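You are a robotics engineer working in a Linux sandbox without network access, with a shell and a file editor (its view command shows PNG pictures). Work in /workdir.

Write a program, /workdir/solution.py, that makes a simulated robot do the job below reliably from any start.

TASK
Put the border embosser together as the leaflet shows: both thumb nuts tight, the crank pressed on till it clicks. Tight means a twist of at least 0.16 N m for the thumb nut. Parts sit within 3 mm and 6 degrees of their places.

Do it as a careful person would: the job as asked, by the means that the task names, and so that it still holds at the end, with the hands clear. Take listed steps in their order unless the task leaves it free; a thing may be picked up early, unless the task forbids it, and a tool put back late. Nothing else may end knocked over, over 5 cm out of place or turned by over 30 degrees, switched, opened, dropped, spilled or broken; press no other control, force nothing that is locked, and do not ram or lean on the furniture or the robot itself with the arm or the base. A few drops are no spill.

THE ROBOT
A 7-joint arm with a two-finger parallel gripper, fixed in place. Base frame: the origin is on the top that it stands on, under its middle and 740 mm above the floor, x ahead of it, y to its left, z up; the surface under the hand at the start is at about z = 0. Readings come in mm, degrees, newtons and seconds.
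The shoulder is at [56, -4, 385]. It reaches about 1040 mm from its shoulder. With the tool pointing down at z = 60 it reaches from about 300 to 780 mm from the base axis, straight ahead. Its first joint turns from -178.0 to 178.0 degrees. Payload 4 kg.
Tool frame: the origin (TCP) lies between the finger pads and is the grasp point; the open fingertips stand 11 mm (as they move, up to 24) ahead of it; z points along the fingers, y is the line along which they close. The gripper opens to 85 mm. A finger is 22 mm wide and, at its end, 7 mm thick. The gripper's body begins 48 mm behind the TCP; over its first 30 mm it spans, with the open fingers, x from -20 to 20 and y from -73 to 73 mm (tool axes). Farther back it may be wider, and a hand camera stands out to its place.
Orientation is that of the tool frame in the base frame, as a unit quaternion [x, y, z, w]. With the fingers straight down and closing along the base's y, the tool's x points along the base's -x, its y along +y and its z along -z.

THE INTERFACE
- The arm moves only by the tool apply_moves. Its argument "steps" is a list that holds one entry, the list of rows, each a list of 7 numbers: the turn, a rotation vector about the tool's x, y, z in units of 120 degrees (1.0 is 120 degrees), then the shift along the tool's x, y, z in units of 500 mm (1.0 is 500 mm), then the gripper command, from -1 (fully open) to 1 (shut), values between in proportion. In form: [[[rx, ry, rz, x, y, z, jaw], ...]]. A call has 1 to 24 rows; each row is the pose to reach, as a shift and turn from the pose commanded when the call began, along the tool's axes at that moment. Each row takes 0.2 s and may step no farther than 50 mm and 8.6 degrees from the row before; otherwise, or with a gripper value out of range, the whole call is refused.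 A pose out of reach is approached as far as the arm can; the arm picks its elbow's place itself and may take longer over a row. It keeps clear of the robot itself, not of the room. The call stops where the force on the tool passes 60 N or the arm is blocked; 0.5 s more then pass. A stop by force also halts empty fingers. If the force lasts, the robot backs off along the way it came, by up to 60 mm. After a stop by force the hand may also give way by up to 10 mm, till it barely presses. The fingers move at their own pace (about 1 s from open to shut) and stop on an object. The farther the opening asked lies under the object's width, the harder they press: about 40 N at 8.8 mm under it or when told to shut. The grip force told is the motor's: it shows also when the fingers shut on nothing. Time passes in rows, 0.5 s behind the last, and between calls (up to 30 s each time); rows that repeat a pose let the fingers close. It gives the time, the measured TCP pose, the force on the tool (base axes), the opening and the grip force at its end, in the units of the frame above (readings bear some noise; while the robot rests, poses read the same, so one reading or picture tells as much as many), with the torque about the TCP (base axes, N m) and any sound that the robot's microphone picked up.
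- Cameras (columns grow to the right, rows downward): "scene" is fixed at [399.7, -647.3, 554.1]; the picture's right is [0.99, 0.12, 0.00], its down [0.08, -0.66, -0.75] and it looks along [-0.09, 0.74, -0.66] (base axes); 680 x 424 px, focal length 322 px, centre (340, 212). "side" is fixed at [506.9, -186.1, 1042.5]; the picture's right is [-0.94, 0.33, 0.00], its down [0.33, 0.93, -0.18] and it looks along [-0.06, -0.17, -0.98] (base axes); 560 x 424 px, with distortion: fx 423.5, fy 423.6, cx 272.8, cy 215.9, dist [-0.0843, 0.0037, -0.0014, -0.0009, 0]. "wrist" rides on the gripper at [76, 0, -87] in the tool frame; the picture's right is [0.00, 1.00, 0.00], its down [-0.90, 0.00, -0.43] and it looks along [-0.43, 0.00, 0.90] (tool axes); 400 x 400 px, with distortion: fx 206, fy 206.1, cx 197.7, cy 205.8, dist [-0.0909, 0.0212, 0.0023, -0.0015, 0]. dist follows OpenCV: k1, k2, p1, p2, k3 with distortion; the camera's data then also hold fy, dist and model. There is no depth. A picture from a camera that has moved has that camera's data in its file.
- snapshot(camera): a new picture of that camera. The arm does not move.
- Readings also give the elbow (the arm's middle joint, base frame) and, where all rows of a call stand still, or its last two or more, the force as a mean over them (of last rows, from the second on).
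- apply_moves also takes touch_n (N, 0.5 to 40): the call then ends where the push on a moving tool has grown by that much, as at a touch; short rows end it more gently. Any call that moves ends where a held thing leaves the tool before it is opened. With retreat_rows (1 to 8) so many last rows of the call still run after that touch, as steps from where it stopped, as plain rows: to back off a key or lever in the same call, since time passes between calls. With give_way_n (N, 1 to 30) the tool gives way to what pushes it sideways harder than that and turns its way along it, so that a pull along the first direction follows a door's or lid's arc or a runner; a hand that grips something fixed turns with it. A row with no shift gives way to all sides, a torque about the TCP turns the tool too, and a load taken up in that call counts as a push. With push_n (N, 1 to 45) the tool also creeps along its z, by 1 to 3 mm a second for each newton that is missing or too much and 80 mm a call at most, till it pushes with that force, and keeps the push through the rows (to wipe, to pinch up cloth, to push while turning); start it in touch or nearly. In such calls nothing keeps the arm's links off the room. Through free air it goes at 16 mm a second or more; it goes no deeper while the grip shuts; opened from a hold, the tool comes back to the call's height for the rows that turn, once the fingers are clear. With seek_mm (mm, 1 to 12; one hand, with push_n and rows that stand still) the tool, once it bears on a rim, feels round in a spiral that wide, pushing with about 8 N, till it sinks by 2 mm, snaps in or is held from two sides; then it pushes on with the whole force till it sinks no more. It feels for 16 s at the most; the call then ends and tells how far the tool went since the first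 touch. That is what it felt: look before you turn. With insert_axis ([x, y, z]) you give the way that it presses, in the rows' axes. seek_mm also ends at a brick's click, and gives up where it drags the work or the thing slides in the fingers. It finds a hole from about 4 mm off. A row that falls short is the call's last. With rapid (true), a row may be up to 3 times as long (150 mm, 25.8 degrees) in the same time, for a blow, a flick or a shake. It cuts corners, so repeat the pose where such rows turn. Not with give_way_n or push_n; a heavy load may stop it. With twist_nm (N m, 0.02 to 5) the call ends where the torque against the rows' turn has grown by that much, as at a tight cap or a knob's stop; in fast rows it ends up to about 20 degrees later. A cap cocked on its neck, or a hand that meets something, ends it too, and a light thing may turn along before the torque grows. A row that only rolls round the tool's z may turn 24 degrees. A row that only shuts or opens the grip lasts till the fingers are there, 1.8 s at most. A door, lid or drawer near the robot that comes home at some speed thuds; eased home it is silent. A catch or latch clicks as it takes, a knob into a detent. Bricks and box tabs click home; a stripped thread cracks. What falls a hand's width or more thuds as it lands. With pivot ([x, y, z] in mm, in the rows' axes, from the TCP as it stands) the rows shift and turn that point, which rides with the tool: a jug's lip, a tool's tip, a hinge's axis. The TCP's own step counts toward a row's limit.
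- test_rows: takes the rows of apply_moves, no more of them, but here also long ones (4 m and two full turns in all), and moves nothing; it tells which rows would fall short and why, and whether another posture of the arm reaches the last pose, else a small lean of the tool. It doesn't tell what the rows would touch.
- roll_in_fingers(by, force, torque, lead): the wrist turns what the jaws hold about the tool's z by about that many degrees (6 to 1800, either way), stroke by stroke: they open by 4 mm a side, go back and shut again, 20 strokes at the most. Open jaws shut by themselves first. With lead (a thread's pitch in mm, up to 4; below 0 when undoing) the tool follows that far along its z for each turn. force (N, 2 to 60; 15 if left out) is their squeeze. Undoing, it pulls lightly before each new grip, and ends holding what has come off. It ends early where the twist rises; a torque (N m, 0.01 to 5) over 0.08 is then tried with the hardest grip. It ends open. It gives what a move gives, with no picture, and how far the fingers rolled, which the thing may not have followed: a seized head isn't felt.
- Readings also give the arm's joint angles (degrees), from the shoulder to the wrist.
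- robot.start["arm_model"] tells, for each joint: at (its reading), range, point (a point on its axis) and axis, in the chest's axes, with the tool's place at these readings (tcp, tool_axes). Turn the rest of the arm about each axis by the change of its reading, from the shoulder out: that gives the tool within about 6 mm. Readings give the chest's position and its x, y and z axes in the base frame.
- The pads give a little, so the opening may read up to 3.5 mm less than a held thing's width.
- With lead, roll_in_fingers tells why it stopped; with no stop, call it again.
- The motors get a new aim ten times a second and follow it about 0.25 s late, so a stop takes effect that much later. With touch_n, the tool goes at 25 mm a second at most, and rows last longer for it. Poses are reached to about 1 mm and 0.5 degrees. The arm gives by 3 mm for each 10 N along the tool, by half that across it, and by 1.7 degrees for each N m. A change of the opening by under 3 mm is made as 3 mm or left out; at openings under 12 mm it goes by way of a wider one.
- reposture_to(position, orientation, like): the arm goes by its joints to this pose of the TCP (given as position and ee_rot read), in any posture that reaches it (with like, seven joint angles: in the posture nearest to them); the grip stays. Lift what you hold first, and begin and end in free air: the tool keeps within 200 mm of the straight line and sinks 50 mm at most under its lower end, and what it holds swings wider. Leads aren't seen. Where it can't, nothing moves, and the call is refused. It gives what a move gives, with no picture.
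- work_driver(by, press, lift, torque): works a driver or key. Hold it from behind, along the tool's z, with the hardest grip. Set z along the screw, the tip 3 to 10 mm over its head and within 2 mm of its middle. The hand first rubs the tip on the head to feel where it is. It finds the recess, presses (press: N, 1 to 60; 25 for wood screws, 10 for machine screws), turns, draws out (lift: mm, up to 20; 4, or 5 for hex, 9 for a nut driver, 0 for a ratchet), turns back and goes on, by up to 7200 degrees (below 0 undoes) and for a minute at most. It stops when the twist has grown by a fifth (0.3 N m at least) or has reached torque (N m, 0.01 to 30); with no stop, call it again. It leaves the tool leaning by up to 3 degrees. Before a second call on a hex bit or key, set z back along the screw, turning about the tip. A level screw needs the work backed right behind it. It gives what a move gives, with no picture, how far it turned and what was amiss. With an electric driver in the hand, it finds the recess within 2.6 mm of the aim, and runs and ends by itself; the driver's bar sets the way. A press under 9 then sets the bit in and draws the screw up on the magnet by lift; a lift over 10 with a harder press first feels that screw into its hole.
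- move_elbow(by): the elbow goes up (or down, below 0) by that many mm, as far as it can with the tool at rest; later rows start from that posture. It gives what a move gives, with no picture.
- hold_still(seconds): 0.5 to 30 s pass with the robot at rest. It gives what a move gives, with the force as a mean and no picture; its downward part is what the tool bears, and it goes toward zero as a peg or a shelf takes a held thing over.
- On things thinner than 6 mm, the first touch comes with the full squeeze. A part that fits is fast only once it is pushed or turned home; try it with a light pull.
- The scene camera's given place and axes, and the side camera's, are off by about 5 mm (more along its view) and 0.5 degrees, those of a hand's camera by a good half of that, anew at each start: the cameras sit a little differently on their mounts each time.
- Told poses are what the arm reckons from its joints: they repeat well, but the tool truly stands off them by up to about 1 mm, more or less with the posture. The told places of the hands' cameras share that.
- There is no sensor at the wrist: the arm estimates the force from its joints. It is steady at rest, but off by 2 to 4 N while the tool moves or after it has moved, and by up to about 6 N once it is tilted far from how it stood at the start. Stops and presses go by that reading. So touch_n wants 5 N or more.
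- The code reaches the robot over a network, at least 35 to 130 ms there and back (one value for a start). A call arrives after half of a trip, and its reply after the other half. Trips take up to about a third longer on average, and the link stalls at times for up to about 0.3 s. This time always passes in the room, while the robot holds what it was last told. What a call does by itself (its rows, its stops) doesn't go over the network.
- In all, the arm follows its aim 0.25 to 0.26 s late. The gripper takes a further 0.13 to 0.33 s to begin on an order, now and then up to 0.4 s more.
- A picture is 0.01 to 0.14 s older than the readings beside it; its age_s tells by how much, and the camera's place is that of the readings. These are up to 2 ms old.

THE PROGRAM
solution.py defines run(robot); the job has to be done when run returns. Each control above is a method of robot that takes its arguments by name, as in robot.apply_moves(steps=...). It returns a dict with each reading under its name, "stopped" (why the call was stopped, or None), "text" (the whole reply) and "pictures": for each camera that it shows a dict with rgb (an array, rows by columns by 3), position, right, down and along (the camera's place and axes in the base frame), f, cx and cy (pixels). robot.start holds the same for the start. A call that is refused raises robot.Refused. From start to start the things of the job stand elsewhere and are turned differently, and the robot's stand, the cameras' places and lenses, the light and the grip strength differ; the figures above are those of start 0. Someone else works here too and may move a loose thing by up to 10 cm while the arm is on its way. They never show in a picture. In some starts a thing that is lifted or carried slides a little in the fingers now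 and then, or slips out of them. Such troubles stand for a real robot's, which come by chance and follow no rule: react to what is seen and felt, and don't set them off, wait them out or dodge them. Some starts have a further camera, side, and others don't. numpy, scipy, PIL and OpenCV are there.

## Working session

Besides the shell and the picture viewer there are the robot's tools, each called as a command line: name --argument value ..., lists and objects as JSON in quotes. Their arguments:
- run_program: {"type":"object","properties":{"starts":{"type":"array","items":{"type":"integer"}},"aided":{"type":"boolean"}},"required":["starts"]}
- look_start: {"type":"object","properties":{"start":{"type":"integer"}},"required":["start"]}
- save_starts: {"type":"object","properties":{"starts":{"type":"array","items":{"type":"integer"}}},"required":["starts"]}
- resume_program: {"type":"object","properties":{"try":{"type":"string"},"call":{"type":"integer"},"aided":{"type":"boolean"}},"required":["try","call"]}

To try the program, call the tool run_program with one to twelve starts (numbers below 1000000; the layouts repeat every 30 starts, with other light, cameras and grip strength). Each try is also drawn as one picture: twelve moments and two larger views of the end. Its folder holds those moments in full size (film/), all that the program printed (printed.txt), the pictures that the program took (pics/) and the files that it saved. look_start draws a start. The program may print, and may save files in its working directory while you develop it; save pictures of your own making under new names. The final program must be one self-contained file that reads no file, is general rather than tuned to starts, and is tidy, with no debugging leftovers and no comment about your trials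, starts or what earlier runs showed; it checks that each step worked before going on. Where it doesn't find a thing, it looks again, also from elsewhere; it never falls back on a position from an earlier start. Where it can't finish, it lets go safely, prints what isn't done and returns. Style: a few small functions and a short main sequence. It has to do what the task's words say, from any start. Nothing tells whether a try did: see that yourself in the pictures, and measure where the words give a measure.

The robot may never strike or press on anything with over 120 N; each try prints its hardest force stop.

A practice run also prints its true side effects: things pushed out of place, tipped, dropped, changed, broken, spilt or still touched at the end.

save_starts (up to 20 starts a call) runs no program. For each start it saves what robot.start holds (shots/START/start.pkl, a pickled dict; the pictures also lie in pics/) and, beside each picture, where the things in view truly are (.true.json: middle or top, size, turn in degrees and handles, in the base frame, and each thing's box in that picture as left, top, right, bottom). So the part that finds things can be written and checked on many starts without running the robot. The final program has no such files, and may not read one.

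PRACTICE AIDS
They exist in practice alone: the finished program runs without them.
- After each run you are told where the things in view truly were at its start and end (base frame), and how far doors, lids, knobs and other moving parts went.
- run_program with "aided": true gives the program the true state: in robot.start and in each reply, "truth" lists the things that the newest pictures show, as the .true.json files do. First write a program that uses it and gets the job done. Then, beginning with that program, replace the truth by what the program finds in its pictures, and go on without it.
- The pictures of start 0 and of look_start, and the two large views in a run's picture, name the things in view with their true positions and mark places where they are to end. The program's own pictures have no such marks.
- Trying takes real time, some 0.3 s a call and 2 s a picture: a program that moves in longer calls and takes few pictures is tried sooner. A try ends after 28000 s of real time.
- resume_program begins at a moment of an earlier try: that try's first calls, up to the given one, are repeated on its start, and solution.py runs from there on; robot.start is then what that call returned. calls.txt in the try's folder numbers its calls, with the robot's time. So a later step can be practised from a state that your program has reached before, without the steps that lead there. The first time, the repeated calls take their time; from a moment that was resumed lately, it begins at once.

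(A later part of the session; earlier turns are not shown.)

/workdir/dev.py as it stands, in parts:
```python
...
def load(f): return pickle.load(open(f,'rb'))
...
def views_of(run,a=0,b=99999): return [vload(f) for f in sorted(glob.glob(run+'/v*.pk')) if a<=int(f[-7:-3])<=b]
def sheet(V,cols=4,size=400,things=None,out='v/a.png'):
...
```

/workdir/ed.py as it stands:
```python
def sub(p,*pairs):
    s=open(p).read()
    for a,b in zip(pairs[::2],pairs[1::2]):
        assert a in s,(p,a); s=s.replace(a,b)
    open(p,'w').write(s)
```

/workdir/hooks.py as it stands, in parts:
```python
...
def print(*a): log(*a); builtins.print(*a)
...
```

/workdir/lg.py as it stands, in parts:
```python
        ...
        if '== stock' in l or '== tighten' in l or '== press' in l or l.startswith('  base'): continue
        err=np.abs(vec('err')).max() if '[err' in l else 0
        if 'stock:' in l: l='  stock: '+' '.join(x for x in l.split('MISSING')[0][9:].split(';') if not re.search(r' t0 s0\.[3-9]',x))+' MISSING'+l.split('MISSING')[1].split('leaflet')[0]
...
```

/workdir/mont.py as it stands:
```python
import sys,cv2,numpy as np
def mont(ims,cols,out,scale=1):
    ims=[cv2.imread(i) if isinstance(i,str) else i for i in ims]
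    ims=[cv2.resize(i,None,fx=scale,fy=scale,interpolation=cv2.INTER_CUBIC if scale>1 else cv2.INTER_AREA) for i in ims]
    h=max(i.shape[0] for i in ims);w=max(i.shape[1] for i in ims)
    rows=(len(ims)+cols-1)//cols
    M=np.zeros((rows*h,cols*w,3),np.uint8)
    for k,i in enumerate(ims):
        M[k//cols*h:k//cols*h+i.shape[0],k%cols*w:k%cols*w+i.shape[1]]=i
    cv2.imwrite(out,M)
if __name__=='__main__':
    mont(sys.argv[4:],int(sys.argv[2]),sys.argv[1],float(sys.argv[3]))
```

run_program --starts '[38,41,47,48]' --aided true

```text
start 38: the program ran to its end; ended at 1733 s after 1303 calls; force stops 0; side effects: none; picture: runs/022_start38/film.png
truly, at the start (base frame, mm): bronze bush middle [719.0, 320.0, 16.0], turned -16.0 degrees; bronze bush middle [523.0, 408.0, 16.0], turned 65.0 degrees; bronze bush middle [654.0, 466.0, 8.0], turned -23.0 degrees; bronze bush middle [159.0, 419.0, 16.0], turned 157.0 degrees; brass pattern roller middle [543.0, 146.0, 51.0], turned -103.0 degrees; rubber roller middle [302.0, 135.0, 42.0], turned 111.0 degrees; strip guide middle [680.0, 190.0, 34.0], turned 160.0 degrees; spacer sleeve middle [675.0, 270.0, 31.0], turned 180.0 degrees; strip guide middle [170.0, 190.0, 34.0], turned -160.0 degrees; spacer sleeve middle [175.0, 270.0, 31.0], turned 180.0 degrees; bridge plate middle [425.0, 332.0, 22.0], turned 180.0 degrees; thumb nut middle [738.0, 254.0, 15.0], turned -173.0 degrees; thumb nut middle [110.0, 306.0, 15.0], turned 72.0 degrees; hand crank middle [656.0, 371.0, 17.0], turned 67.0 degrees; border embosser leaflet middle [429.0, -42.0, 133.0], turned -177.0 degrees; embosser base middle [425.0, 230.0, 50.0], turned 180.0 degrees
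truly, at the end (base frame, mm): bronze bush middle [441.0, 231.0, 25.0], turned -15.0 degrees; bronze bush middle [410.0, 231.0, 25.0], turned 51.0 degrees; bronze bush middle [411.0, 231.0, 79.0], turned -35.0 degrees; bronze bush middle [441.0, 231.0, 79.0], turned 136.0 degrees; brass pattern roller middle [411.0, 231.0, 60.0], turned -105.0 degrees; rubber roller middle [441.0, 231.0, 51.0], turned 110.0 degrees; strip guide middle [425.0, 202.0, 42.0], turned -180.0 degrees; spacer sleeve middle [363.0, 231.0, 47.0], turned 180.0 degrees; strip guide middle [425.0, 260.0, 42.0], turned 0.0 degrees; spacer sleeve middle [488.0, 231.0, 47.0], turned 149.0 degrees; bridge plate middle [426.0, 231.0, 74.0], turned 180.0 degrees; thumb nut middle [487.0, 231.0, 85.0], turned 72.0 degrees; thumb nut middle [363.0, 231.0, 85.0], turned -109.0 degrees; hand crank middle [391.0, 231.0, 113.0], turned -179.0 degrees; embosser base middle [425.0, 231.0, 50.0], turned 180.0 degrees; border embosser board middle [425.0, 281.0, 13.0], turned 180.0 degrees
The embosser is not finished: the crank has not clicked home

start 41: the program ran to its end; ended at 2254 s after 1860 calls; force stops 0; side effects: none; picture: runs/022_start41/film.png
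truly, at the start (base frame, mm): bronze bush middle [504.0, 461.0, 16.0], turned -58.0 degrees; bronze bush middle [175.0, 433.0, 16.0], turned 89.0 degrees; bronze bush middle [539.0, 286.0, 16.0], turned -21.0 degrees; bronze bush middle [456.0, 451.0, 16.0], turned 8.0 degrees; brass pattern roller middle [669.0, 246.0, 23.0], turned -81.0 degrees; rubber roller middle [339.0, 198.0, 42.0], turned -164.0 degrees; strip guide middle [822.0, 142.0, 10.0], turned -165.0 degrees; spacer sleeve middle [675.0, 320.0, 31.0], turned 180.0 degrees; strip guide middle [170.0, 240.0, 34.0], turned -160.0 degrees; spacer sleeve middle [175.0, 320.0, 31.0], turned 180.0 degrees; bridge plate middle [425.0, 382.0, 22.0], turned 180.0 degrees; thumb nut middle [288.0, 441.0, 15.0], turned -59.0 degrees; thumb nut middle [136.0, 331.0, 15.0], turned 88.0 degrees; hand crank middle [748.0, 359.0, 17.0], turned 122.0 degrees; border embosser leaflet middle [405.0, 18.0, 133.0], turned -177.0 degrees; embosser base middle [425.0, 280.0, 50.0], turned 180.0 degrees
truly, at the end (base frame, mm): bronze bush middle [471.0, 238.0, 78.0], turned -91.0 degrees; bronze bush middle [471.0, 239.0, 24.0], turned 124.0 degrees; bronze bush middle [459.0, 211.0, 23.0], turned 45.0 degrees; bronze bush middle [459.0, 209.0, 78.0], turned 73.0 degrees; brass pattern roller middle [459.0, 210.0, 59.0], turned -29.0 degrees; rubber roller middle [471.0, 238.0, 50.0], turned -78.0 degrees; strip guide middle [438.0, 236.0, 41.0], turned -113.0 degrees; spacer sleeve middle [489.0, 282.0, 48.0], turned -115.0 degrees; strip guide middle [491.0, 213.0, 41.0], turned -113.0 degrees; spacer sleeve middle [441.0, 167.0, 45.0], turned -144.0 degrees; bridge plate middle [465.0, 224.0, 73.0], turned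 -113.0 degrees; thumb nut middle [931.0, 146.0, 14.0], turned -178.0 degrees; thumb nut middle [489.0, 280.0, 86.0], turned -25.0 degrees; hand crank middle [750.0, 362.0, 17.0], turned 123.0 degrees; border embosser board middle [427.0, 333.0, 13.0], turned -180.0 degrees; embosser base middle [465.0, 224.0, 49.0], turned -113.0 degrees
The embosser is not finished: the thumb nut is not in its place (there is no way to take the thumb nut)

start 47: the program ran to its end; ended at 1254 s after 751 calls; force stops 0; side effects: none; picture: runs/022_start47/film.png
truly, at the start (base frame, mm): bronze bush middle [740.0, 422.0, 16.0], turned -130.0 degrees; bronze bush middle [358.0, 491.0, 10.0], turned -167.0 degrees; bronze bush middle [694.0, 398.0, 16.0], turned 91.0 degrees; bronze bush middle [316.0, 297.0, 16.0], turned -158.0 degrees; brass pattern roller middle [601.0, 184.0, 51.0], turned 60.0 degrees; rubber roller middle [430.0, 200.0, 42.0], turned 124.0 degrees; strip guide middle [680.0, 240.0, 34.0], turned 160.0 degrees; spacer sleeve middle [675.0, 320.0, 31.0], turned 180.0 degrees; strip guide middle [170.0, 240.0, 34.0], turned -160.0 degrees; spacer sleeve middle [175.0, 320.0, 31.0], turned 180.0 degrees; bridge plate middle [425.0, 382.0, 22.0], turned 180.0 degrees; thumb nut middle [710.0, 487.0, 11.0], turned 149.0 degrees; thumb nut middle [269.0, 314.0, 15.0], turned -160.0 degrees; hand crank middle [597.0, 437.0, 17.0], turned 176.0 degrees; border embosser board middle [425.0, 330.0, 13.0], turned 180.0 degrees; embosser base middle [425.0, 280.0, 50.0], turned 180.0 degrees
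truly, at the end (base frame, mm): bronze bush middle [740.0, 422.0, 16.0], turned -130.0 degrees; bronze bush middle [358.0, 491.0, 10.0], turned -167.0 degrees; bronze bush middle [440.0, 242.0, 25.0], turned 69.0 degrees; bronze bush middle [412.0, 254.0, 25.0], turned 178.0 degrees; brass pattern roller middle [413.0, 255.0, 60.0], turned 34.0 degrees; rubber roller middle [440.0, 241.0, 51.0], turned 103.0 degrees; strip guide middle [438.0, 275.0, 42.0], turned 155.0 degrees; spacer sleeve middle [482.0, 222.0, 47.0], turned 160.0 degrees; strip guide middle [414.0, 222.0, 42.0], turned 155.0 degrees; spacer sleeve middle [176.0, 315.0, 31.0], turned -172.0 degrees; bridge plate middle [425.0, 382.0, 22.0], turned -180.0 degrees; thumb nut middle [710.0, 488.0, 11.0], turned 148.0 degrees; thumb nut middle [269.0, 314.0, 15.0], turned -160.0 degrees; hand crank middle [597.0, 437.0, 17.0], turned 176.0 degrees; embosser base middle [426.0, 248.0, 50.0], turned 155.0 degrees; border embosser board middle [425.0, 330.0, 13.0], turned -180.0 degrees
The embosser is not finished: the spacer sleeve is not in its place (the spacer sleeve did not go in)

start 48: the program ran to its end; ended at 668 s after 496 calls; force stops 0; side effects: none; picture: runs/022_start48/film.png
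truly, at the start (base frame, mm): bronze bush middle [607.0, 227.0, 16.0], turned 165.0 degrees; bronze bush middle [327.0, 408.0, 16.0], turned 104.0 degrees; bronze bush middle [730.0, 192.0, 16.0], turned -39.0 degrees; bronze bush middle [171.0, 343.0, 16.0], turned 123.0 degrees; brass pattern roller middle [647.0, -9.0, 43.0], turned 9.0 degrees; rubber roller middle [376.0, 141.0, 42.0], turned -35.0 degrees; strip guide middle [680.0, 190.0, 34.0], turned 160.0 degrees; spacer sleeve middle [675.0, 270.0, 31.0], turned -180.0 degrees; strip guide middle [170.0, 190.0, 34.0], turned -160.0 degrees; spacer sleeve middle [175.0, 270.0, 31.0], turned 180.0 degrees; bridge plate middle [425.0, 332.0, 22.0], turned 180.0 degrees; thumb nut middle [718.0, 343.0, 15.0], turned 1.0 degrees; thumb nut middle [441.0, 412.0, 15.0], turned -98.0 degrees; hand crank middle [511.0, 398.0, 17.0], turned 161.0 degrees; embosser base middle [425.0, 230.0, 50.0], turned 180.0 degrees; border embosser board middle [425.0, 280.0, 13.0], turned 180.0 degrees
truly, at the end (base frame, mm): bronze bush middle [440.0, 230.0, 25.0], turned 134.0 degrees; bronze bush middle [327.0, 408.0, 16.0], turned 104.0 degrees; bronze bush middle [410.0, 230.0, 25.0], turned -23.0 degrees; bronze bush middle [171.0, 343.0, 16.0], turned 123.0 degrees; brass pattern roller middle [410.0, 230.0, 60.0], turned 53.0 degrees; rubber roller middle [440.0, 230.0, 51.0], turned -35.0 degrees; strip guide middle [425.0, 201.0, 42.0], turned -180.0 degrees; spacer sleeve middle [487.0, 230.0, 47.0], turned -175.0 degrees; strip guide middle [425.0, 259.0, 42.0], turned 0.0 degrees; spacer sleeve middle [200.0, 268.0, 31.0], turned 171.0 degrees; bridge plate middle [425.0, 332.0, 22.0], turned 180.0 degrees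; thumb nut middle [718.0, 343.0, 15.0], turned 1.0 degrees; thumb nut middle [441.0, 412.0, 15.0], turned -98.0 degrees; hand crank middle [511.0, 398.0, 17.0], turned 161.0 degrees; embosser base middle [425.0, 230.0, 50.0], turned -180.0 degrees; border embosser board middle [425.0, 280.0, 13.0], turned 180.0 degrees
The embosser is not finished: the spacer sleeve is not in its place (there is no way to take the spacer sleeve)
```

```bash
cd /workdir && python3 lg.py runs/022_* | head -150
```

```text
===== runs/022_start38
  #1 ELBOW -158 [-30.2, 40.4, -62.7, 82.8, 36.0, 78.2, 146.1]
  #2 reposture_to {} {} F [0.5, -0.4, 0.3]
  #20 ELBOW -111 [18.7, 43.2, -31.3, 114.0, 39.6, 33.8, 63.6]
  #21 ELBOW -111 [18.7, 43.2, -31.3, 114.0, 39.6, 33.8, 63.6]
  #32 ELBOW -111 [30.5, 45.3, -35.3, 89.0, 30.0, 55.1, 60.2]
  #33 ELBOW -111 [30.5, 45.4, -35.4, 88.9, 29.9, 55.2, 60.3]
  #36 ELBOW -121 [43.5, 36.3, -40.4, 110.1, 32.9, 45.6, 52.1]
  #37 ELBOW -121 [43.4, 36.4, -40.4, 110.1, 32.8, 45.6, 52.1]
  #40 ELBOW -112 [69.9, 34.3, -38.3, 112.9, 30.6, 43.4, 24.2]
  #41 ELBOW -112 [69.9, 34.3, -38.4, 112.9, 30.6, 43.3, 24.3]
  #70 review BUSH [-229. -235.1 1.9] t177 s0.39 [err [-0.1 -0.4 1.9] t180]
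  stock: PLATE [0.4 -101.8 14. ] t0 s1.00 CRANK [-231.2 -140.1 9.5] t89 s0.56 BUSH [266.3 -188.7 9.9] t2 s0.57 BUSH [-229. -235.1 1.9] t177 s0.39 MISSING [] 
S0  #85 FAILED in pick: the fingers did not close on the bush; pos [159.1 418.5 41.7] op 12.9
  #95 review BUSH [247.6 -207. -5.3] t70 s0.04 [err [-31.7 104. -13.3] t0] REJECTED
S5  plan stage [120. -160. -0.] t0 cost 1.3 w12 tip [4. 0. 17.5] lean 14/14 gaps 7/7
  #276 held change [-0.5 0.1 -1.3] 0.0 [err [0.2 0.6 1.7] t0]
S7  #366 apply_moves {'push_n': 12} stopped in row 3: it sank and bears again, or is held from two sides; the commanded pose i {'the tool went since the first touch': [-0.6, 0.7, -0.2]} F [0.2, -0.4, 1.3]
S8  #399 apply_moves {'push_n': 12} stopped in row 3: it sank and bears again, or is held from two sides; the commanded pose i {'the tool went since the first touch': [-1.3, 0.2, -8.3]} F [1.0, -0.6, 2.0]
S9  plan stage [100. -160. 18.2] t180 cost 13.7 w22 tip [4. 0. 12.5] lean 13/12 gaps 7/7
  #441 review BUSH [99. -160.7 10.6] t179 s0.48 [err [-0.2 -0.2 2.6] t180]
  plan stage [152.7 -154.4 15.2] t100 cost 13.5 w22 tip [6. 0. 7.5] lean 60/19 gaps 7/7
  #443 ELBOW 169 [112.6, 76.0, 47.3, 84.6, 7.0, 60.0, -119.4]
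  #444 ELBOW 169 [112.6, 76.0, 47.3, 84.6, 7.0, 60.0, -119.3]
  #446 ELBOW 169 [112.8, 76.4, 47.4, 84.5, 7.1, 60.2, -119.6]
  #447 ELBOW 162 [110.8, 86.8, 44.4, 78.0, 3.6, 58.6, -124.4]
  #448 ELBOW 162 [110.8, 86.7, 44.4, 78.0, 3.6, 58.6, -124.4]
  #449 ELBOW 163 [111.0, 85.3, 44.8, 79.0, 4.0, 58.6, -123.7]
  #454 held change [-0.5 0.1 -1.1] -0.1 [err [1.8 -1.9 1.8] t100]
  #465 review BUSH [159.9 -152.5 4.3] t0 s0.16 [err [-2.1 1.5 -5.7] t59] REJECTED
  #513 review BUSH [158.9 -152.1 4.3] t0 s0.21 [err [-0.4 1.2 -5.7] t59] REJECTED
  stock: CRANK [-231.1 -140.4 9.4] t92 s0.50 MISSING ['bush'] 
S10  #593 review BUSH [158.9 -151.7 4.3] t0 s0.21 [err [-0.6 1.2 -5.7] t59] REJECTED
  #601 review BUSH [158.9 -151.8 4.3] t0 s0.23 [err [-0.6 1.3 -5.7] t59]
  stock: CRANK [-231.2 -139.9 9.4] t92 s0.50 BUSH [158.9 -151.8 4.3] t0 s0.23 MISSING [] 
  #609 review BUSH [161.3 -150.3 6.5] t22 s0.32 [err [-2.9 -0.2 -3.5] t59]
  #616 FAILED in pick: the fingers did not close on the bush; pos [269. 387.6 37.7] op 16.8
  #626 review BUSH [163. -150.4 8.3] t0 s0.21 [err [-1.7 0.9 -2.7] t90] REJECTED
  #674 review BUSH [162.1 -150. 4.4] t0 s0.22 [err [-1.9 -0.3 -6.6] t90]
  stock: CRANK [-232.3 -138.3 9.4] t92 s0.50 BUSH [162.1 -150. 4.4] t0 s0.22 MISSING [] 
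  #682 review BUSH [162.2 -151.5 8.3] t0 s0.22 [err [-2. 1.2 -2.7] t90]
  #689 FAILED in pick: the fingers did not close on the bush; pos [261.5 381.2 42.1] op 16.5
  #699 review BUSH [165. -151. 10.] t141 s0.28 [err [-1.8 0.6 -1. ] t90]
  plan stage [103.3 -153.7 15.2] t100 cost 10.0 w22 tip [2. 0. 13.5] lean 15/26 gaps 7/7
  #712 held change [0.3 0.2 0. ] -0.1 [err [-0.1 2.2 0.4] t56]
  #713 lower True [0.2 0.1 -3.5]
  #723 review BUSH [112.8 -157.9 8.4] t0 s0.21 [err [0.4 1.9 -1.6] t59] REJECTED
  #771 review BUSH [118. -156.4 4.9] t19 s0.31 [err [-3.7 0.6 -5.1] t59]
  stock: CRANK [-231.2 -140.1 9.4] t92 s0.50 BUSH [118. -156.4 4.9] t19 s0.31 MISSING [] 
  #779 review BUSH [119. -156.1 4.2] t24 s0.32 [err [-4.7 0.2 -5.8] t59]
  #786 FAILED in pick: the fingers did not close on the bush; pos [316.2 390.8 36.4] op 16.8
  #796 review BUSH [118.6 -155.2 0.4] t0 s0.21 [err [-2.3 -1.7 -10.6] t90] REJECTED
  #844 review BUSH [118.1 -157.3 9.3] t139 s0.27 [err [-1.8 0.7 -1.7] t90]
  stock: CRANK [-231.2 -140. 9.4] t92 s0.50 BUSH [118.1 -157.3 9.3] t139 s0.27 MISSING [] 
  #852 review BUSH [118.3 -157.5 9.4] t140 s0.29 [err [-1.9 0.8 -1.6] t90]
  plan stage [152.7 -154.4 15.2] t100 cost 9.4 w22 tip [-2. 0. 7.5] lean 42/2 gaps 7/7
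  #865 held change [-0.2 -0.1 -3.5] -0.0 [err [-0.3 2.6 3. ] t57]
  plan stage [110. -160. -0.] t0 cost 2.9 w22 tip [-2. 0. 8.5] lean 35/21 gaps 7/7
S11  #960 ELBOW -127 [7.0, 52.7, -34.7, 97.6, 41.5, 43.1, 96.0]
  #961 ELBOW -127 [7.1, 52.7, -34.6, 97.6, 41.4, 43.3, 96.0]
  #962 ELBOW 151 [55.5, 54.1, 45.1, 100.0, -50.7, 48.4, -73.0]
  #963 ELBOW 164 [57.6, 55.8, 48.9, 99.5, -53.0, 51.0, -89.4]
  #964 ELBOW 164 [57.6, 55.8, 48.9, 99.5, -53.0, 51.0, -89.5]
  0.02 #967 ELBOW 168 [57.9, 56.1, 50.1, 100.2, -55.2, 51.7, -69.6]
  #968 ELBOW 179 [59.8, 57.9, 53.5, 99.6, -56.8, 54.2, -86.4]
  #969 ELBOW 179 [59.8, 57.9, 53.5, 99.6, -56.8, 54.2, -86.4]
  0.02 #970 ELBOW -114 [9.0, 51.5, -31.0, 98.0, 37.8, 41.1, 98.3]
  #971 ELBOW -114 [9.1, 51.5, -31.0, 97.9, 37.8, 41.2, 98.3]
  #972 ELBOW 170 [58.1, 56.4, 50.4, 99.8, -55.1, 52.1, -69.7]
  #973 ELBOW 181 [60.0, 58.1, 53.7, 99.6, -57.0, 54.3, -86.4]
  #974 ELBOW 181 [59.9, 58.0, 53.8, 99.6, -56.9, 54.4, -86.3]
  0.03 #975 ELBOW -113 [9.2, 51.4, -30.9, 98.0, 37.6, 41.2, 98.7]
  #976 ELBOW -114 [9.2, 51.4, -30.9, 98.0, 37.6, 41.2, 98.7]
  #977 ELBOW 163 [57.4, 55.6, 48.4, 99.6, -52.5, 50.7, -72.0]
  #978 ELBOW 173 [58.9, 57.0, 51.6, 99.6, -55.3, 52.9, -88.2]
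  #979 ELBOW 173 [58.7, 56.7, 51.4, 99.7, -55.2, 52.7, -87.9]
  -0.01 #982 ELBOW 168 [58.1, 56.3, 50.0, 99.7, -54.2, 51.7, -70.4]
  #983 ELBOW 178 [59.5, 57.7, 53.0, 99.8, -56.7, 53.7, -86.5]
  #984 ELBOW 179 [59.5, 57.6, 53.0, 99.8, -56.6, 53.8, -86.6]
  0.08 #985 ELBOW -110 [9.5, 51.1, -30.1, 98.1, 36.6, 40.7, 99.4]
  #986 ELBOW -111 [9.6, 51.2, -30.1, 98.0, 36.6, 40.8, 99.5]
  #987 ELBOW 169 [58.0, 56.3, 50.4, 100.0, -55.1, 51.9, -69.8]
  #988 ELBOW 180 [59.9, 58.0, 53.7, 99.6, -56.9, 54.3, -86.3]
  #989 ELBOW 180 [60.0, 58.0, 53.8, 99.6, -56.9, 54.4, -86.8]
  0.06 #992 ELBOW 171 [58.4, 56.4, 50.7, 100.2, -55.5, 51.9, -69.7]
  #993 ELBOW 182 [60.1, 58.1, 54.0, 99.8, -57.4, 54.4, -86.3]
  #994 ELBOW 183 [60.2, 58.2, 54.2, 99.6, -56.9, 54.6, -86.7]
  -0.02 #995 ELBOW -111 [9.4, 51.4, -30.2, 97.5, 36.0, 41.3, 100.2]
  #996 ELBOW -111 [9.4, 51.3, -30.2, 97.5, 36.0, 41.3, 100.2]
  #997 ELBOW 162 [57.1, 55.3, 48.1, 100.0, -53.0, 50.3, -71.3]
  #998 ELBOW 174 [58.8, 56.9, 51.5, 99.7, -55.4, 52.7, -87.5]
  #999 ELBOW 172 [58.8, 56.9, 51.4, 99.8, -55.4, 52.6, -87.4]
  0.04 0.45 #1007 ELBOW 163 [57.4, 55.3, 48.3, 100.0, -52.8, 50.3, -71.1]
  #1008 ELBOW 174 [58.8, 56.8, 51.5, 99.9, -55.4, 52.6, -87.1]
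  #1009 ELBOW 173 [58.8, 56.9, 51.5, 99.9, -55.6, 52.5, -87.5]
S12  #1060 ELBOW -120 [14.2, 44.7, -32.5, 118.9, 48.8, 30.0, 84.4]
  #1061 ELBOW -120 [14.2, 44.8, -32.6, 118.7, 48.5, 30.3, 84.6]
  0.04 #1065 ELBOW -122 [14.2, 45.4, -32.8, 118.4, 49.1, 31.0, 84.0]
  #1066 ELBOW -122 [14.3, 45.3, -32.8, 118.4, 49.1, 30.8, 84.0]
  0.03 #1070 ELBOW -121 [14.4, 45.1, -32.6, 118.4, 48.6, 30.7, 84.4]
  #1071 ELBOW -121 [14.3, 45.1, -32.7, 118.3, 48.4, 31.1, 84.6]
  0.04 #1075 ELBOW -123 [14.0, 45.3, -33.2, 118.2, 48.5, 31.3, 84.5]
  #1076 ELBOW -123 [14.0, 45.3, -33.2, 118.2, 48.4, 31.5, 84.6]
  0.00 #1080 ELBOW -123 [13.8, 45.3, -33.4, 118.3, 49.0, 30.6, 84.2]
  #1081 ELBOW -123 [13.8, 45.2, -33.2, 118.5, 48.9, 30.8, 84.1]
  0.03 #1085 ELBOW -121 [14.5, 45.0, -32.7, 118.7, 49.4, 30.0, 83.0]
  #1086 ELBOW -121 [14.6, 45.1, -32.7, 118.5, 49.1, 30.8, 83.1]
  0.05 #1090 ELBOW -124 [14.0, 45.3, -33.2, 118.4, 49.4, 30.9, 83.7]
  #1091 ELBOW -123 [14.0, 45.3, -33.2, 118.3, 49.3, 31.1, 83.8]
  0.03 #1095 ELBOW -121 [14.6, 45.0, -32.7, 118.6, 49.4, 30.8, 83.1]
  #1096 ELBOW -120 [14.7, 45.0, -32.7, 118.6, 49.3, 30.9, 83.1]
  0.00 #1100 ELBOW -123 [13.8, 45.2, -33.2, 118.4, 48.9, 30.8, 84.0]
  #1101 ELBOW -123 [13.9, 45.2, -33.2, 118.4, 48.9, 30.9, 83.9]
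  0.48 #1105 ELBOW -123 [13.9, 45.3, -33.1, 118.4, 48.9, 30.8, 84.2]
  #1106 ELBOW -122 [13.9, 45.2, -33.1, 118.4, 48.8, 30.8, 84.2]
  0.39 #1110 ELBOW -145 [10.1, 47.4, -39.3, 118.4, 55.2, 34.5, 78.5]
  #1111 ELBOW -145 [10.1, 47.3, -39.2, 118.5, 55.2, 34.4, 78.5]
S13  plan stage [-150.8 -66.9 11.2] t90 cost 8.7 w14 tip [41. -2. 34.5] lean 14/15 gaps 7/7
  #1156 review CRANK [-132.2 -89.7 8.4] t99 s0.54 [err [0.1 -0.3 -0.6] t90]
  plan stage [132.3 -118.6 11.2] t90 cost 6.8 w14 tip [41. -2. 33.5] lean 15/6 gaps 7/7
  #1180 review CRANK [109. -137.2 9.5] t96 s0.51 [err [-0.2 -0.3 0.5] t90]
  plan stage [108.5 -149.5 11.2] t90 cost 6.5 w14 tip [41. -2. 33.5] lean 19/13 gaps 7/7
  #1204 review CRANK [136.1 -162.3 10.6] t92 s0.52 [err [-0.4 0.7 1.6] t90]
  plan stage [9. -185.5 0. ] t0 cost 9.5 w14 tip [41. 2. 26.5] lean 50/42 gaps 7/7
  #1214 ELBOW -159 [5.0, 77.0, -48.3, 71.3, 12.4, 64.6, 112.0]
  #1215 ELBOW -157 [5.5, 79.7, -47.4, 70.2, 13.3, 63.3, 113.1]
  #1216 ELBOW -157 [5.5, 79.7, -47.4, 70.2, 13.3, 63.3, 113.1]
  #1217 held change [0.2 -0.4 2. ] 0.2 [err [0.2 0.4 0.5] t2]
  #1218 ELBOW -155 [5.9, 80.7, -47.2, 69.1, 13.4, 63.8, 113.4]
  #1219 ELBOW -155 [5.9, 80.7, -47.2, 69.1, 13.4, 63.8, 113.4]
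  #1220 ELBOW -157 [4.8, 74.0, -49.4, 71.1, 11.3, 67.5, 110.6]
  #1221 ELBOW -141 [4.3, 56.8, -55.9, 63.1, 3.1, 87.4, 101.7]
  #1222 reposture_to {} {} F [0.4, -0.3, -0.6]
  #1259 apply_moves {'push_n': 35} {'heard': 'snap'} F [-4.4, -2.1, 35.6]
  #1269 sits False [0.2 -0.3 3.4] s0.40 [err [-0.2 1. -2.6] t0] base 0.48
  #1284 sits False [0.1 -0.2 3.4] s0.38 [err [0. -0.1 -2.6] t0] base 0.47
  #1299 sits False [0.3 -0.2 3.8] s0.39 [err [0.2 0.3 -2.6] t0] base 0.46
  #1299 FAILED in press_crank: the crank has not clicked home; pos [381.1 278.9 220.9] op 85.2
 The embosser is not finished: the crank has not clicked home
  #1303 reposture_to {} {} F [1.6, -0.2, 0.4]
 #1303 t1733 cpu169 end
===== runs/022_start41
  #1 ELBOW -116 [-9.3, 40.1, -46.3, 72.9, 28.4, 78.3, 144.5]
  #2 reposture_to {} {} F [-0.5, -1.2, 0.1]
  #94 review GUIDE [-226.6 38.7 5.2] t92 s0.04 [err [-169.2 101. 3.2] t90] REJECTED
  stock: CRANK [-324.1 -77.9 10.8] t88 s0.58 BUSH [249.5 -153.3 10. ] t1 s0.50 BRASS [-243.3 36.5 14.5] t92 s0.45 MISSING ['strip guide'] 
S0  #109 FAILED in pick: the fingers did not close on the bush; pos [455.3 451. 40.7] op 13.3
  #119 review BUSH [-78.7 -179.6 9.7] t7 s0.51 [err [0. -0.3 1.7] t0]
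  #119 review BUSH [-49.5 -150.1 8.4] t0 s-0.14 [err [-7.1 11.1 0.4] t0] REJECTED
S3  plan stage [126.8 -48.7 16.2] t90 cost 6.1 w30 tip [-2. 0. 29.5] lean 8/6 gaps 7/7
Traceback (most recent call last):
  File "/workdir/lg.py", line 20, in <module>
    print(seat,l[:int(230)]); seat=''
    ~~~~~^^^^^^^^^^^^^^^^^^^
BrokenPipeError: [Errno 32] Broken pipe
```

```bash
cd /workdir && python3 - <<'E'
from ed import sub
sub('lg.py',"        err=np.abs(","        if 'ELBOW' in l: el.append(int(l.split('ELBOW')[1].split()[0])); continue\n        if 'reposture_to' in l: continue\n        l=re.sub(r'stopped in row \\d+: |; the commanded[^{]*|the tool went since the first touch|apply_moves| F \\[.*','',l)\n        err=np.abs(","seat=''\n    for","seat=''; el=[0]\n    for")
open('lg.py','a').write("    print('elbow',min(el),max(el))\n")
E
python3 lg.py runs/022_start41 | cut -c1-170 | head -64; python3 lg.py runs/022_start4[78] | cut -c1-170 | head -70
```

```text
===== runs/022_start41
  #94 review GUIDE [-226.6 38.7 5.2] t92 s0.04 [err [-169.2 101. 3.2] t90] REJECTED
  stock: CRANK [-324.1 -77.9 10.8] t88 s0.58 BUSH [249.5 -153.3 10. ] t1 s0.50 BRASS [-243.3 36.5 14.5] t92 s0.45 MISSING ['strip guide'] 
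S0  #109 FAILED in pick: the fingers did not close on the bush; pos [455.3 451. 40.7] op 13.3
  #119 review BUSH [-78.7 -179.6 9.7] t7 s0.51 [err [0. -0.3 1.7] t0]
  #119 review BUSH [-49.5 -150.1 8.4] t0 s-0.14 [err [-7.1 11.1 0.4] t0] REJECTED
S3  plan stage [126.8 -48.7 16.2] t90 cost 6.1 w30 tip [-2. 0. 29.5] lean 8/6 gaps 7/7
  plan stage [-170. 30. 0.5] t0 cost 6.4 w30 tip [-4. 0. 31.5] lean 50/42 gaps 7/7
  #263 {'push_n': 12} it sank and bears again, or is held from two sides{'': [-2.2, 1.2, -16.2]}
S5  stock: CRANK [-323.9 -77.8 10.8] t88 s0.58 BUSH [-78.5 -179.4 9.7] t7 s0.51 GUIDE [-397. 139.3 3.4] t92 s0.46 MISSING [] 
  plan stage [140. -80. 0.] t0 cost 7.9 w12 tip [2. 0. 19.5] lean 34/56 gaps 7/7
  #391 held change [-1.7 -0. -0.6] -0.0 [err [-0.5 0.7 2. ] t0]
S7  #481 {'push_n': 12} it sank and bears again, or is held from two sides{'': [-0.8, 0.7, -0.1]}
S8  #514 {'push_n': 12} {'': [1.1, -0.4, -1.7]}
  #524 sits True [-1.2 -0.1 0.1] s0.35 [err [1.7 0.8 -0.5] t0] base 0.51
S11  #611 {'push_n': 12} it sank and bears again, or is held from two sides{'': [-0.8, -0.2, -4.8]}
  #621 sits True [-1.1 -0.5 -0.3] s0.43 [err [1.9 1. 0.7] t0] base 0.51
S12  #731 lower True [0.3 -0.2 -3.5]
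  #741 sits False [-1. -0.8 -0. ] s-0.45 [err [2.9 -3.5 78.7] t0] base 0.14
  #749 review NUT [62.2 -4.3 17.4] t166 s0.14 [err [2.6 0.8 10.4] t0] REJECTED
  stock: CRANK [-323.3 -77.8 10.8] t88 s0.58 MISSING ['thumb nut'] 
  stock: CRANK [-323.3 -77.8 10.8] t88 s0.58 MISSING ['thumb nut'] 
  #877 review NUT [-52.7 46.8 32.3] t73 s0.15 [err [-9.2 -45.8 -45.7] t1] REJECTED
  stock: CRANK [-323.3 -77.8 10.8] t88 s0.58 MISSING ['thumb nut'] 
  stock: CRANK [-323.3 -77.8 10.8] t88 s0.58 MISSING ['thumb nut'] 
  #917 FAILED in locate: no thumb nut was found; pos [801.3 199.5 204.2] op 85.3
  stock: CRANK [-323.3 -77.8 10.8] t88 s0.58 MISSING ['thumb nut'] 
  #982 test: would fall short: row 5, 6, 7, 8, 9, 10, 11, 12, 13, 14, 15 (row 5: the arm would meet the robot's body; short by 11.0 mm and 0.0 degrees; another posture of
  stock: CRANK [-323.3 -77.8 10.8] t88 s0.58 MISSING ['thumb nut'] 
  stock: CRANK [-323.3 -77.8 10.8] t88 s0.58 MISSING ['thumb nut'] 
  stock: CRANK [-323.3 -77.8 10.8] t88 s0.58 MISSING ['thumb nut'] 
  #1080 FAILED in locate: no thumb nut was found; pos [807.8 180. 204.7] op 85.3
  #1128 review NUT [61.8 -4.8 11.4] t19 s0.20 [err [3. 1.2 4.4] t0] REJECTED
  stock: CRANK [-323.3 -77.8 10.8] t88 s0.58 MISSING ['thumb nut'] 
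  #1176 review NUT [63.4 -5.8 8.9] t11 s0.21 [err [1.4 2.3 1.9] t0] REJECTED
  stock: CRANK [-323.3 -77.8 10.8] t88 s0.58 MISSING ['thumb nut'] 
  stock: CRANK [-323.3 -77.8 10.8] t88 s0.58 MISSING ['thumb nut'] 
  stock: CRANK [-323.3 -77.8 10.8] t88 s0.58 MISSING ['thumb nut'] 
  #1256 FAILED in locate: no thumb nut was found; pos [775.6 153. 203.9] op 85.3
  stock: CRANK [-323.3 -77.8 10.8] t88 s0.58 MISSING ['thumb nut'] 
  stock: CRANK [-323.3 -77.8 10.8] t88 s0.58 MISSING ['thumb nut'] 
  #1384 review NUT [-63.7 65.2 28.2] t89 s0.11 [err [1.8 -64.2 -49.8] t1] REJECTED
  stock: CRANK [-323.3 -77.8 10.8] t88 s0.58 MISSING ['thumb nut'] 
  stock: CRANK [-323.3 -77.8 10.8] t88 s0.58 MISSING ['thumb nut'] 
  #1424 FAILED in locate: no thumb nut was found; pos [761.6 138.4 202.4] op 85.3
  stock: CRANK [-323.3 -77.8 10.8] t88 s0.58 MISSING ['thumb nut'] 
  #1512 review NUT [-52.3 59.2 27.8] t83 s0.09 [err [-9.5 -58.2 -50.2] t1] REJECTED
  stock: CRANK [-323.3 -77.8 10.8] t88 s0.58 MISSING ['thumb nut'] 
  #1560 review NUT [211.9 253. 6.7] t89 s-0.01 [err [-145.9 -257.2 -0.3] t0] REJECTED
  stock: CRANK [-323.3 -77.8 10.8] t88 s0.58 MISSING ['thumb nut'] 
  stock: CRANK [-323.3 -77.8 10.8] t88 s0.58 MISSING ['thumb nut'] 
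  #1600 FAILED in locate: no thumb nut was found; pos [763.2 180.7 203.3] op 85.3
  stock: CRANK [-323.3 -77.8 10.8] t88 s0.58 MISSING ['thumb nut'] 
  stock: CRANK [-323.3 -77.8 10.8] t88 s0.58 MISSING ['thumb nut'] 
  stock: CRANK [-262.8 168.7 10.8] t88 s0.58 MISSING [] 
  #1742 lower True [0.3 0. 2.6]
  #1752 sits False [-0.4 -1.2 3.5] s-0.33 [err [-46.4 -111.6 7.7] t1] base 0.51
  #1760 review NUT [58.4 -20.6 77.6] t103 s-0.14 [err [-64.1 -100.3 -0.4] t1] REJECTED
  #1808 review NUT [286.8 -185.8 -1. ] t0 s0.00 [err [-306. -245.4 -79. ] t1] REJECTED
  stock: CRANK [-234.6 208.2 10.8] t88 s0.58 NUT [-109.2 459.4 6.1] t92 s0.31 MISSING [] 
  no plan
  no plan
  no plan
  no plan
===== runs/022_start47
  stock: PLATE [0. -101.8 14. ] t0 s1.00 CRANK [-171.9 -156.2 9.2] t89 s0.54 BUSH [67.4 -210.1 1.8] t58 s0.45 NUT [-285.1 -206.5 2.8] t38 s0.50 MISSING [] 
S4  #221 {'push_n': 12} {'': [-2.4, -0.6, -0.9]}
S6  #286 {'push_n': 12} {'': [-0.4, -7.2, -1.0]}
  #286 lower True [-0.2 -6.7 -0.4]
  #296 sits False [-0.7 -2.1 -0. ] s0.04 [err [-0.5 7.5 0.2] t0] base 0.34
  #319 {'push_n': 12} it sank and bears again, or is held from two sides{'': [-2.7, 4.3, -20.7]}
  #319 lower False [-2.3 4.9 46.8]
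  #325 {'push_n': 12} it sank and bears again, or is held from two sides{'': [-4.6, 4.0, -20.9]}
  #325 lower False [-4.4 4.4 46.1]
  #331 {'push_n': 12} it sank and bears again, or is held from two sides{'': [-3.3, 3.5, -20.7]}
  #331 lower False [-2.7 4. 46. ]
  #332 FAILED in put: the spacer sleeve did not go in; pos [485.4 281.8 141.2] op 18.0
  #360 {'push_n': 12} it sank and bears again, or is held from two sides{'': [-0.2, -7.0, -12.1]}
  #360 lower False [0.4 -6.1 54.7]
  #364 held change [0.3 0.1 1.4] -0.2 [err [0.6 0.2 -2.1] t10]
  #366 {'push_n': 12} it sank and bears again, or is held from two sides{'': [-0.3, 0.9, -22.4]}
  #366 lower False [0.6 2.2 44.2]
  #370 held change [-0. -0. -3.1] 0.1 [err [0.6 -0.2 0.5] t1]
  #372 {'push_n': 12} it sank and bears again, or is held from two sides{'': [0.5, 1.2, -8.8]}
  #372 lower False [0.7 0.9 46.3]
  #373 FAILED in put: the spacer sleeve did not go in; pos [486.7 274. 143.2] op 18.0
  #401 {'push_n': 12} it sank and bears again, or is held from two sides{'': [0.2, 0.8, -8.1]}
  #401 lower False [-0.1 0.4 47.2]
  #407 {'push_n': 12} {'': [-0.4, -6.4, -0.1]}
  #407 lower False [-0.3 -6. 47.1]
  #413 {'push_n': 12} it sank and bears again, or is held from two sides{'': [-0.9, -5.1, -21.1]}
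  #413 lower False [-1.2 -4.2 47.2]
  #414 FAILED in put: the spacer sleeve did not go in; pos [488.7 271. 140.8] op 18.0
  #442 {'push_n': 12} {'': [-0.3, -1.9, -0.3]}
  #442 lower False [-0.2 -1.4 46.2]
  #448 {'push_n': 12} it sank and bears again, or is held from two sides{'': [0.9, -0.5, -8.2]}
  #448 lower False [1.1 -0.3 46.5]
  #454 {'push_n': 12} it sank and bears again, or is held from two sides{'': [0.4, 0.2, -8.2]}
  #454 lower False [0.9 -0.5 46.3]
  #455 FAILED in put: the spacer sleeve did not go in; pos [487.8 266. 145.5] op 18.0
  #483 {'push_n': 12} {'': [0.1, -1.5, -0.2]}
  #483 lower False [0.6 -0.9 46.8]
  #489 {'push_n': 12} it sank and bears again, or is held from two sides{'': [0.0, -0.6, -8.3]}
  #489 lower False [0.1 -0.5 47.2]
  #495 {'push_n': 12} {'': [0.6, -6.5, -0.2]}
  #495 lower False [0.8 -6.4 46.7]
  #496 FAILED in put: the spacer sleeve did not go in; pos [487.3 258. 140.1] op 18.0
  #524 {'push_n': 12} it sank and bears again, or is held from two sides{'': [-2.6, -4.7, -12.8]}
  #524 lower False [-2.2 -4.2 55.3]
  #530 {'push_n': 12} it sank and bears again, or is held from two sides{'': [0.0, 0.1, -13.1]}
  #530 lower False [-0.7 0.8 54.6]
  #536 {'push_n': 12} it sank and bears again, or is held from two sides{'': [-0.3, 1.0, -21.2]}
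  #536 lower False [0.1 1.2 46.5]
  #537 FAILED in put: the spacer sleeve did not go in; pos [488.4 257.7 145. ] op 18.0
  #565 {'push_n': 12} it sank and bears again, or is held from two sides{'': [-0.1, -1.2, -8.3]}
  #565 lower False [0.2 -0.8 46.4]
  #571 {'push_n': 12} it sank and bears again, or is held from two sides{'': [1.5, -0.9, -8.2]}
  #571 lower False [0.8 -0.6 46.1]
  #577 {'push_n': 12} it sank and bears again, or is held from two sides{'': [-0.4, -0.7, -8.1]}
  #577 lower False [-0.3 0.3 45.9]
  #578 FAILED in put: the spacer sleeve did not go in; pos [488.8 258.6 145.2] op 18.0
  #606 {'push_n': 12} it sank and bears again, or is held from two sides{'': [0.2, -0.7, -8.6]}
  #606 lower False [-0.1 -0.2 46. ]
  #612 {'push_n': 12} {'': [0.3, -6.1, -1.3]}
  #612 lower False [0.6 -5.9 45.2]
  #618 {'push_n': 12} {'': [-1.8, -11.2, -0.7]}
  #618 lower False [-1.5 -11. 45.7]
  #619 FAILED in put: the spacer sleeve did not go in; pos [488.4 246.9 134.9] op 17.5
  #647 {'push_n': 12} it sank and bears again, or is held from two sides{'': [-1.9, -7.0, -20.7]}
  #647 lower False [-1.1 -6.2 46.7]
  #653 {'push_n': 12} it sank and bears again, or is held from two sides{'': [-0.1, 0.7, -21.0]}
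  #653 lower False [0.6 0.3 46.1]
  #659 {'push_n': 12} {'': [-0.9, -1.9, -1.5]}
  #659 lower False [-0.5 -0.9 44.5]
```

```bash
cd /workdir && grep -v ELBOW runs/022_start41/log.txt | sed -n '/fill_seat 11/,/#749/p' | cut -c1-200; python3 - <<'E'
from dev import *
for run,a,b in (('runs/022_start41',230,750),('runs/022_start47',190,330)):
  o=[];last=None
  for f in sorted(glob.glob(run+'/v*.pk')):
    n=int(f[-7:-3])
    if a<=n<=b:
        d=load(f); t=[t for t in d['truth'] if t['name']=='embosser base']
        if t:
            s=(t[0]['centre'][:2],t[0]['yaw'])
            if s!=last: o.append(f"{n}:{s[0]} {s[1]}")
            last=s
  print(o)
V=views_of('runs/022_start38',460,465)+views_of('runs/022_start38',605,609)+views_of('runs/022_start41',715,741)
sheet(V,4,400)
E
python3 lg.py runs/022_start48 | cut -c1-170 | head -20
```

```text
#588 t778 cpu91 == fill_seat 11
  #596 review NUT [290.1 -51.9   7. ] t0 s0.49 [err [0.4 0.7 0. ] t0] 
  plan seat cost 0.1 w28 tip [0.  0.  3.5] lean 0/0 gaps 7/7
  #603 picked off [0.  0.  0.6] op 28.1 31.0
  #609 held change [-0.6 -0.2 -0.4] -0.0  [err [-0.4 -0.   0.6] t0]
  #611 apply_moves {'push_n': 12} stopped in row 3: it sank and bears again, or is held from two sides; the commanded pose i {'the tool went since the first touch': [-0.8, -0.2, -4.8]} F [-1.8, -3.6, 
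  #611 lower True [-0.5 -0.4 -0.5]
  #621 sits True [-1.1 -0.5 -0.3] s0.43  [err [1.9 1.  0.7] t0] base 0.51
#621 t825 cpu94 == tighten 
 0.37  #709 sits True [ 1.1 -0.8  0.4] s0.40  [err [-0.1  1.  -0.5] t1] base 0.14
#709 t1051 cpu96 == fill_seat 12
  #717 review NUT [ 135.6 -163.4    7. ] t0 s0.40 [err [0.6 0.5 0. ] t0] 
  plan seat cost 0.1 w28 tip [0.  0.  3.5] lean 0/0 gaps 7/7
  #724 picked off [ 0.5  0.  -0.1] op 28.1 25.3
  #730 held change [-0.7 -0.2 -0.2] 0.1  [err [-0.1 -0.5  0.2] t1]
  #731 lower True [ 0.3 -0.2 -3.5]
  #741 sits False [-1.  -0.8 -0. ] s-0.45  [err [ 2.9 -3.5 78.7] t0] base 0.14
  #749 review NUT [62.2 -4.3 17.4] t166 s0.14 [err [ 2.6  0.8 10.4] t0] REJECTED
['236:[425.0, 280.0] -180.0', '487:[425.0, 280.0] 180.0', '520:[425.0, 280.0] -180.0', '705:[465.0, 224.0] -113.0']
['194:[425.0, 280.0] -180.0', '227:[425.0, 280.0] 180.0', '292:[425.0, 277.0] 177.0']
===== runs/022_start48
  stock: PLATE [-0. -101.6 14. ] t0 s1.00 CRANK [-86.6 -167.1 8.6] t93 s0.54 NUT [-16. -181.6 8.4] t1 s0.43 BUSH [253.6 -113.1 10.2] t4 s0.46 MISSING [] 
S4  #229 {'push_n': 12} it sank and bears again, or is held from two sides{'': [-1.2, -0.5, -7.3]}
S5  plan stage [170. -160. -0.] t0 cost 1.3 w12 tip [4. 0. 17.5] lean 14/14 gaps 7/7
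  #260 held change [0. -0.1 0.2] 0.0 [err [-0.3 -0.6 1.9] t0]
S6  #318 {'push_n': 12} it sank and bears again, or is held from two sides{'': [0.8, -0.7, -54.6]}
S7  #346 {} the held thing left the tool{}
  #346 FAILED in travel: the arm was stopped on its way; pos [296.1 257.6 128.6] op 8.9
  #356 review SLEEVE [142.7 -7.7 23.3] t0 s-0.22 [err [82.4 -30.7 0.3] t0] REJECTED
  #404 review SLEEVE [-165.6 184.5 7.7] t95 s0.30 [err [104.4 -183.9 -31.3] t0]
  stock: PLATE [0.7 -101.3 14. ] t0 s1.00 CRANK [-85.9 -166.9 8.6] t93 s0.54 NUT [-15.2 -181.3 8.4] t1 s0.43 BUSH [254.4 -112.6 10.2] t4 s0.46 SLEEVE [-165.6 184.5 7.7] t
  #412 review SLEEVE [-163.5 198.7 5.6] t98 s0.32 [err [102.3 -198. -33.4] t0]
  no plan
  #420 review SLEEVE [-157.8 216.5 -0.7] t92 s0.35 [err [96.7 -215.9 -39.7] t0]
  no plan
  #428 review SLEEVE [-160.1 224.3 3.1] t86 s0.35 [err [98.9 -223.6 -35.9] t0]
  no plan
  #436 review SLEEVE [-160.8 232.4 4.5] t89 s0.35 [err [99.7 -231.7 -34.5] t0]
  no plan
  #444 review SLEEVE [-160.2 238.4 4. ] t88 s0.35 [err [99. -237.7 -35. ] t0]
```

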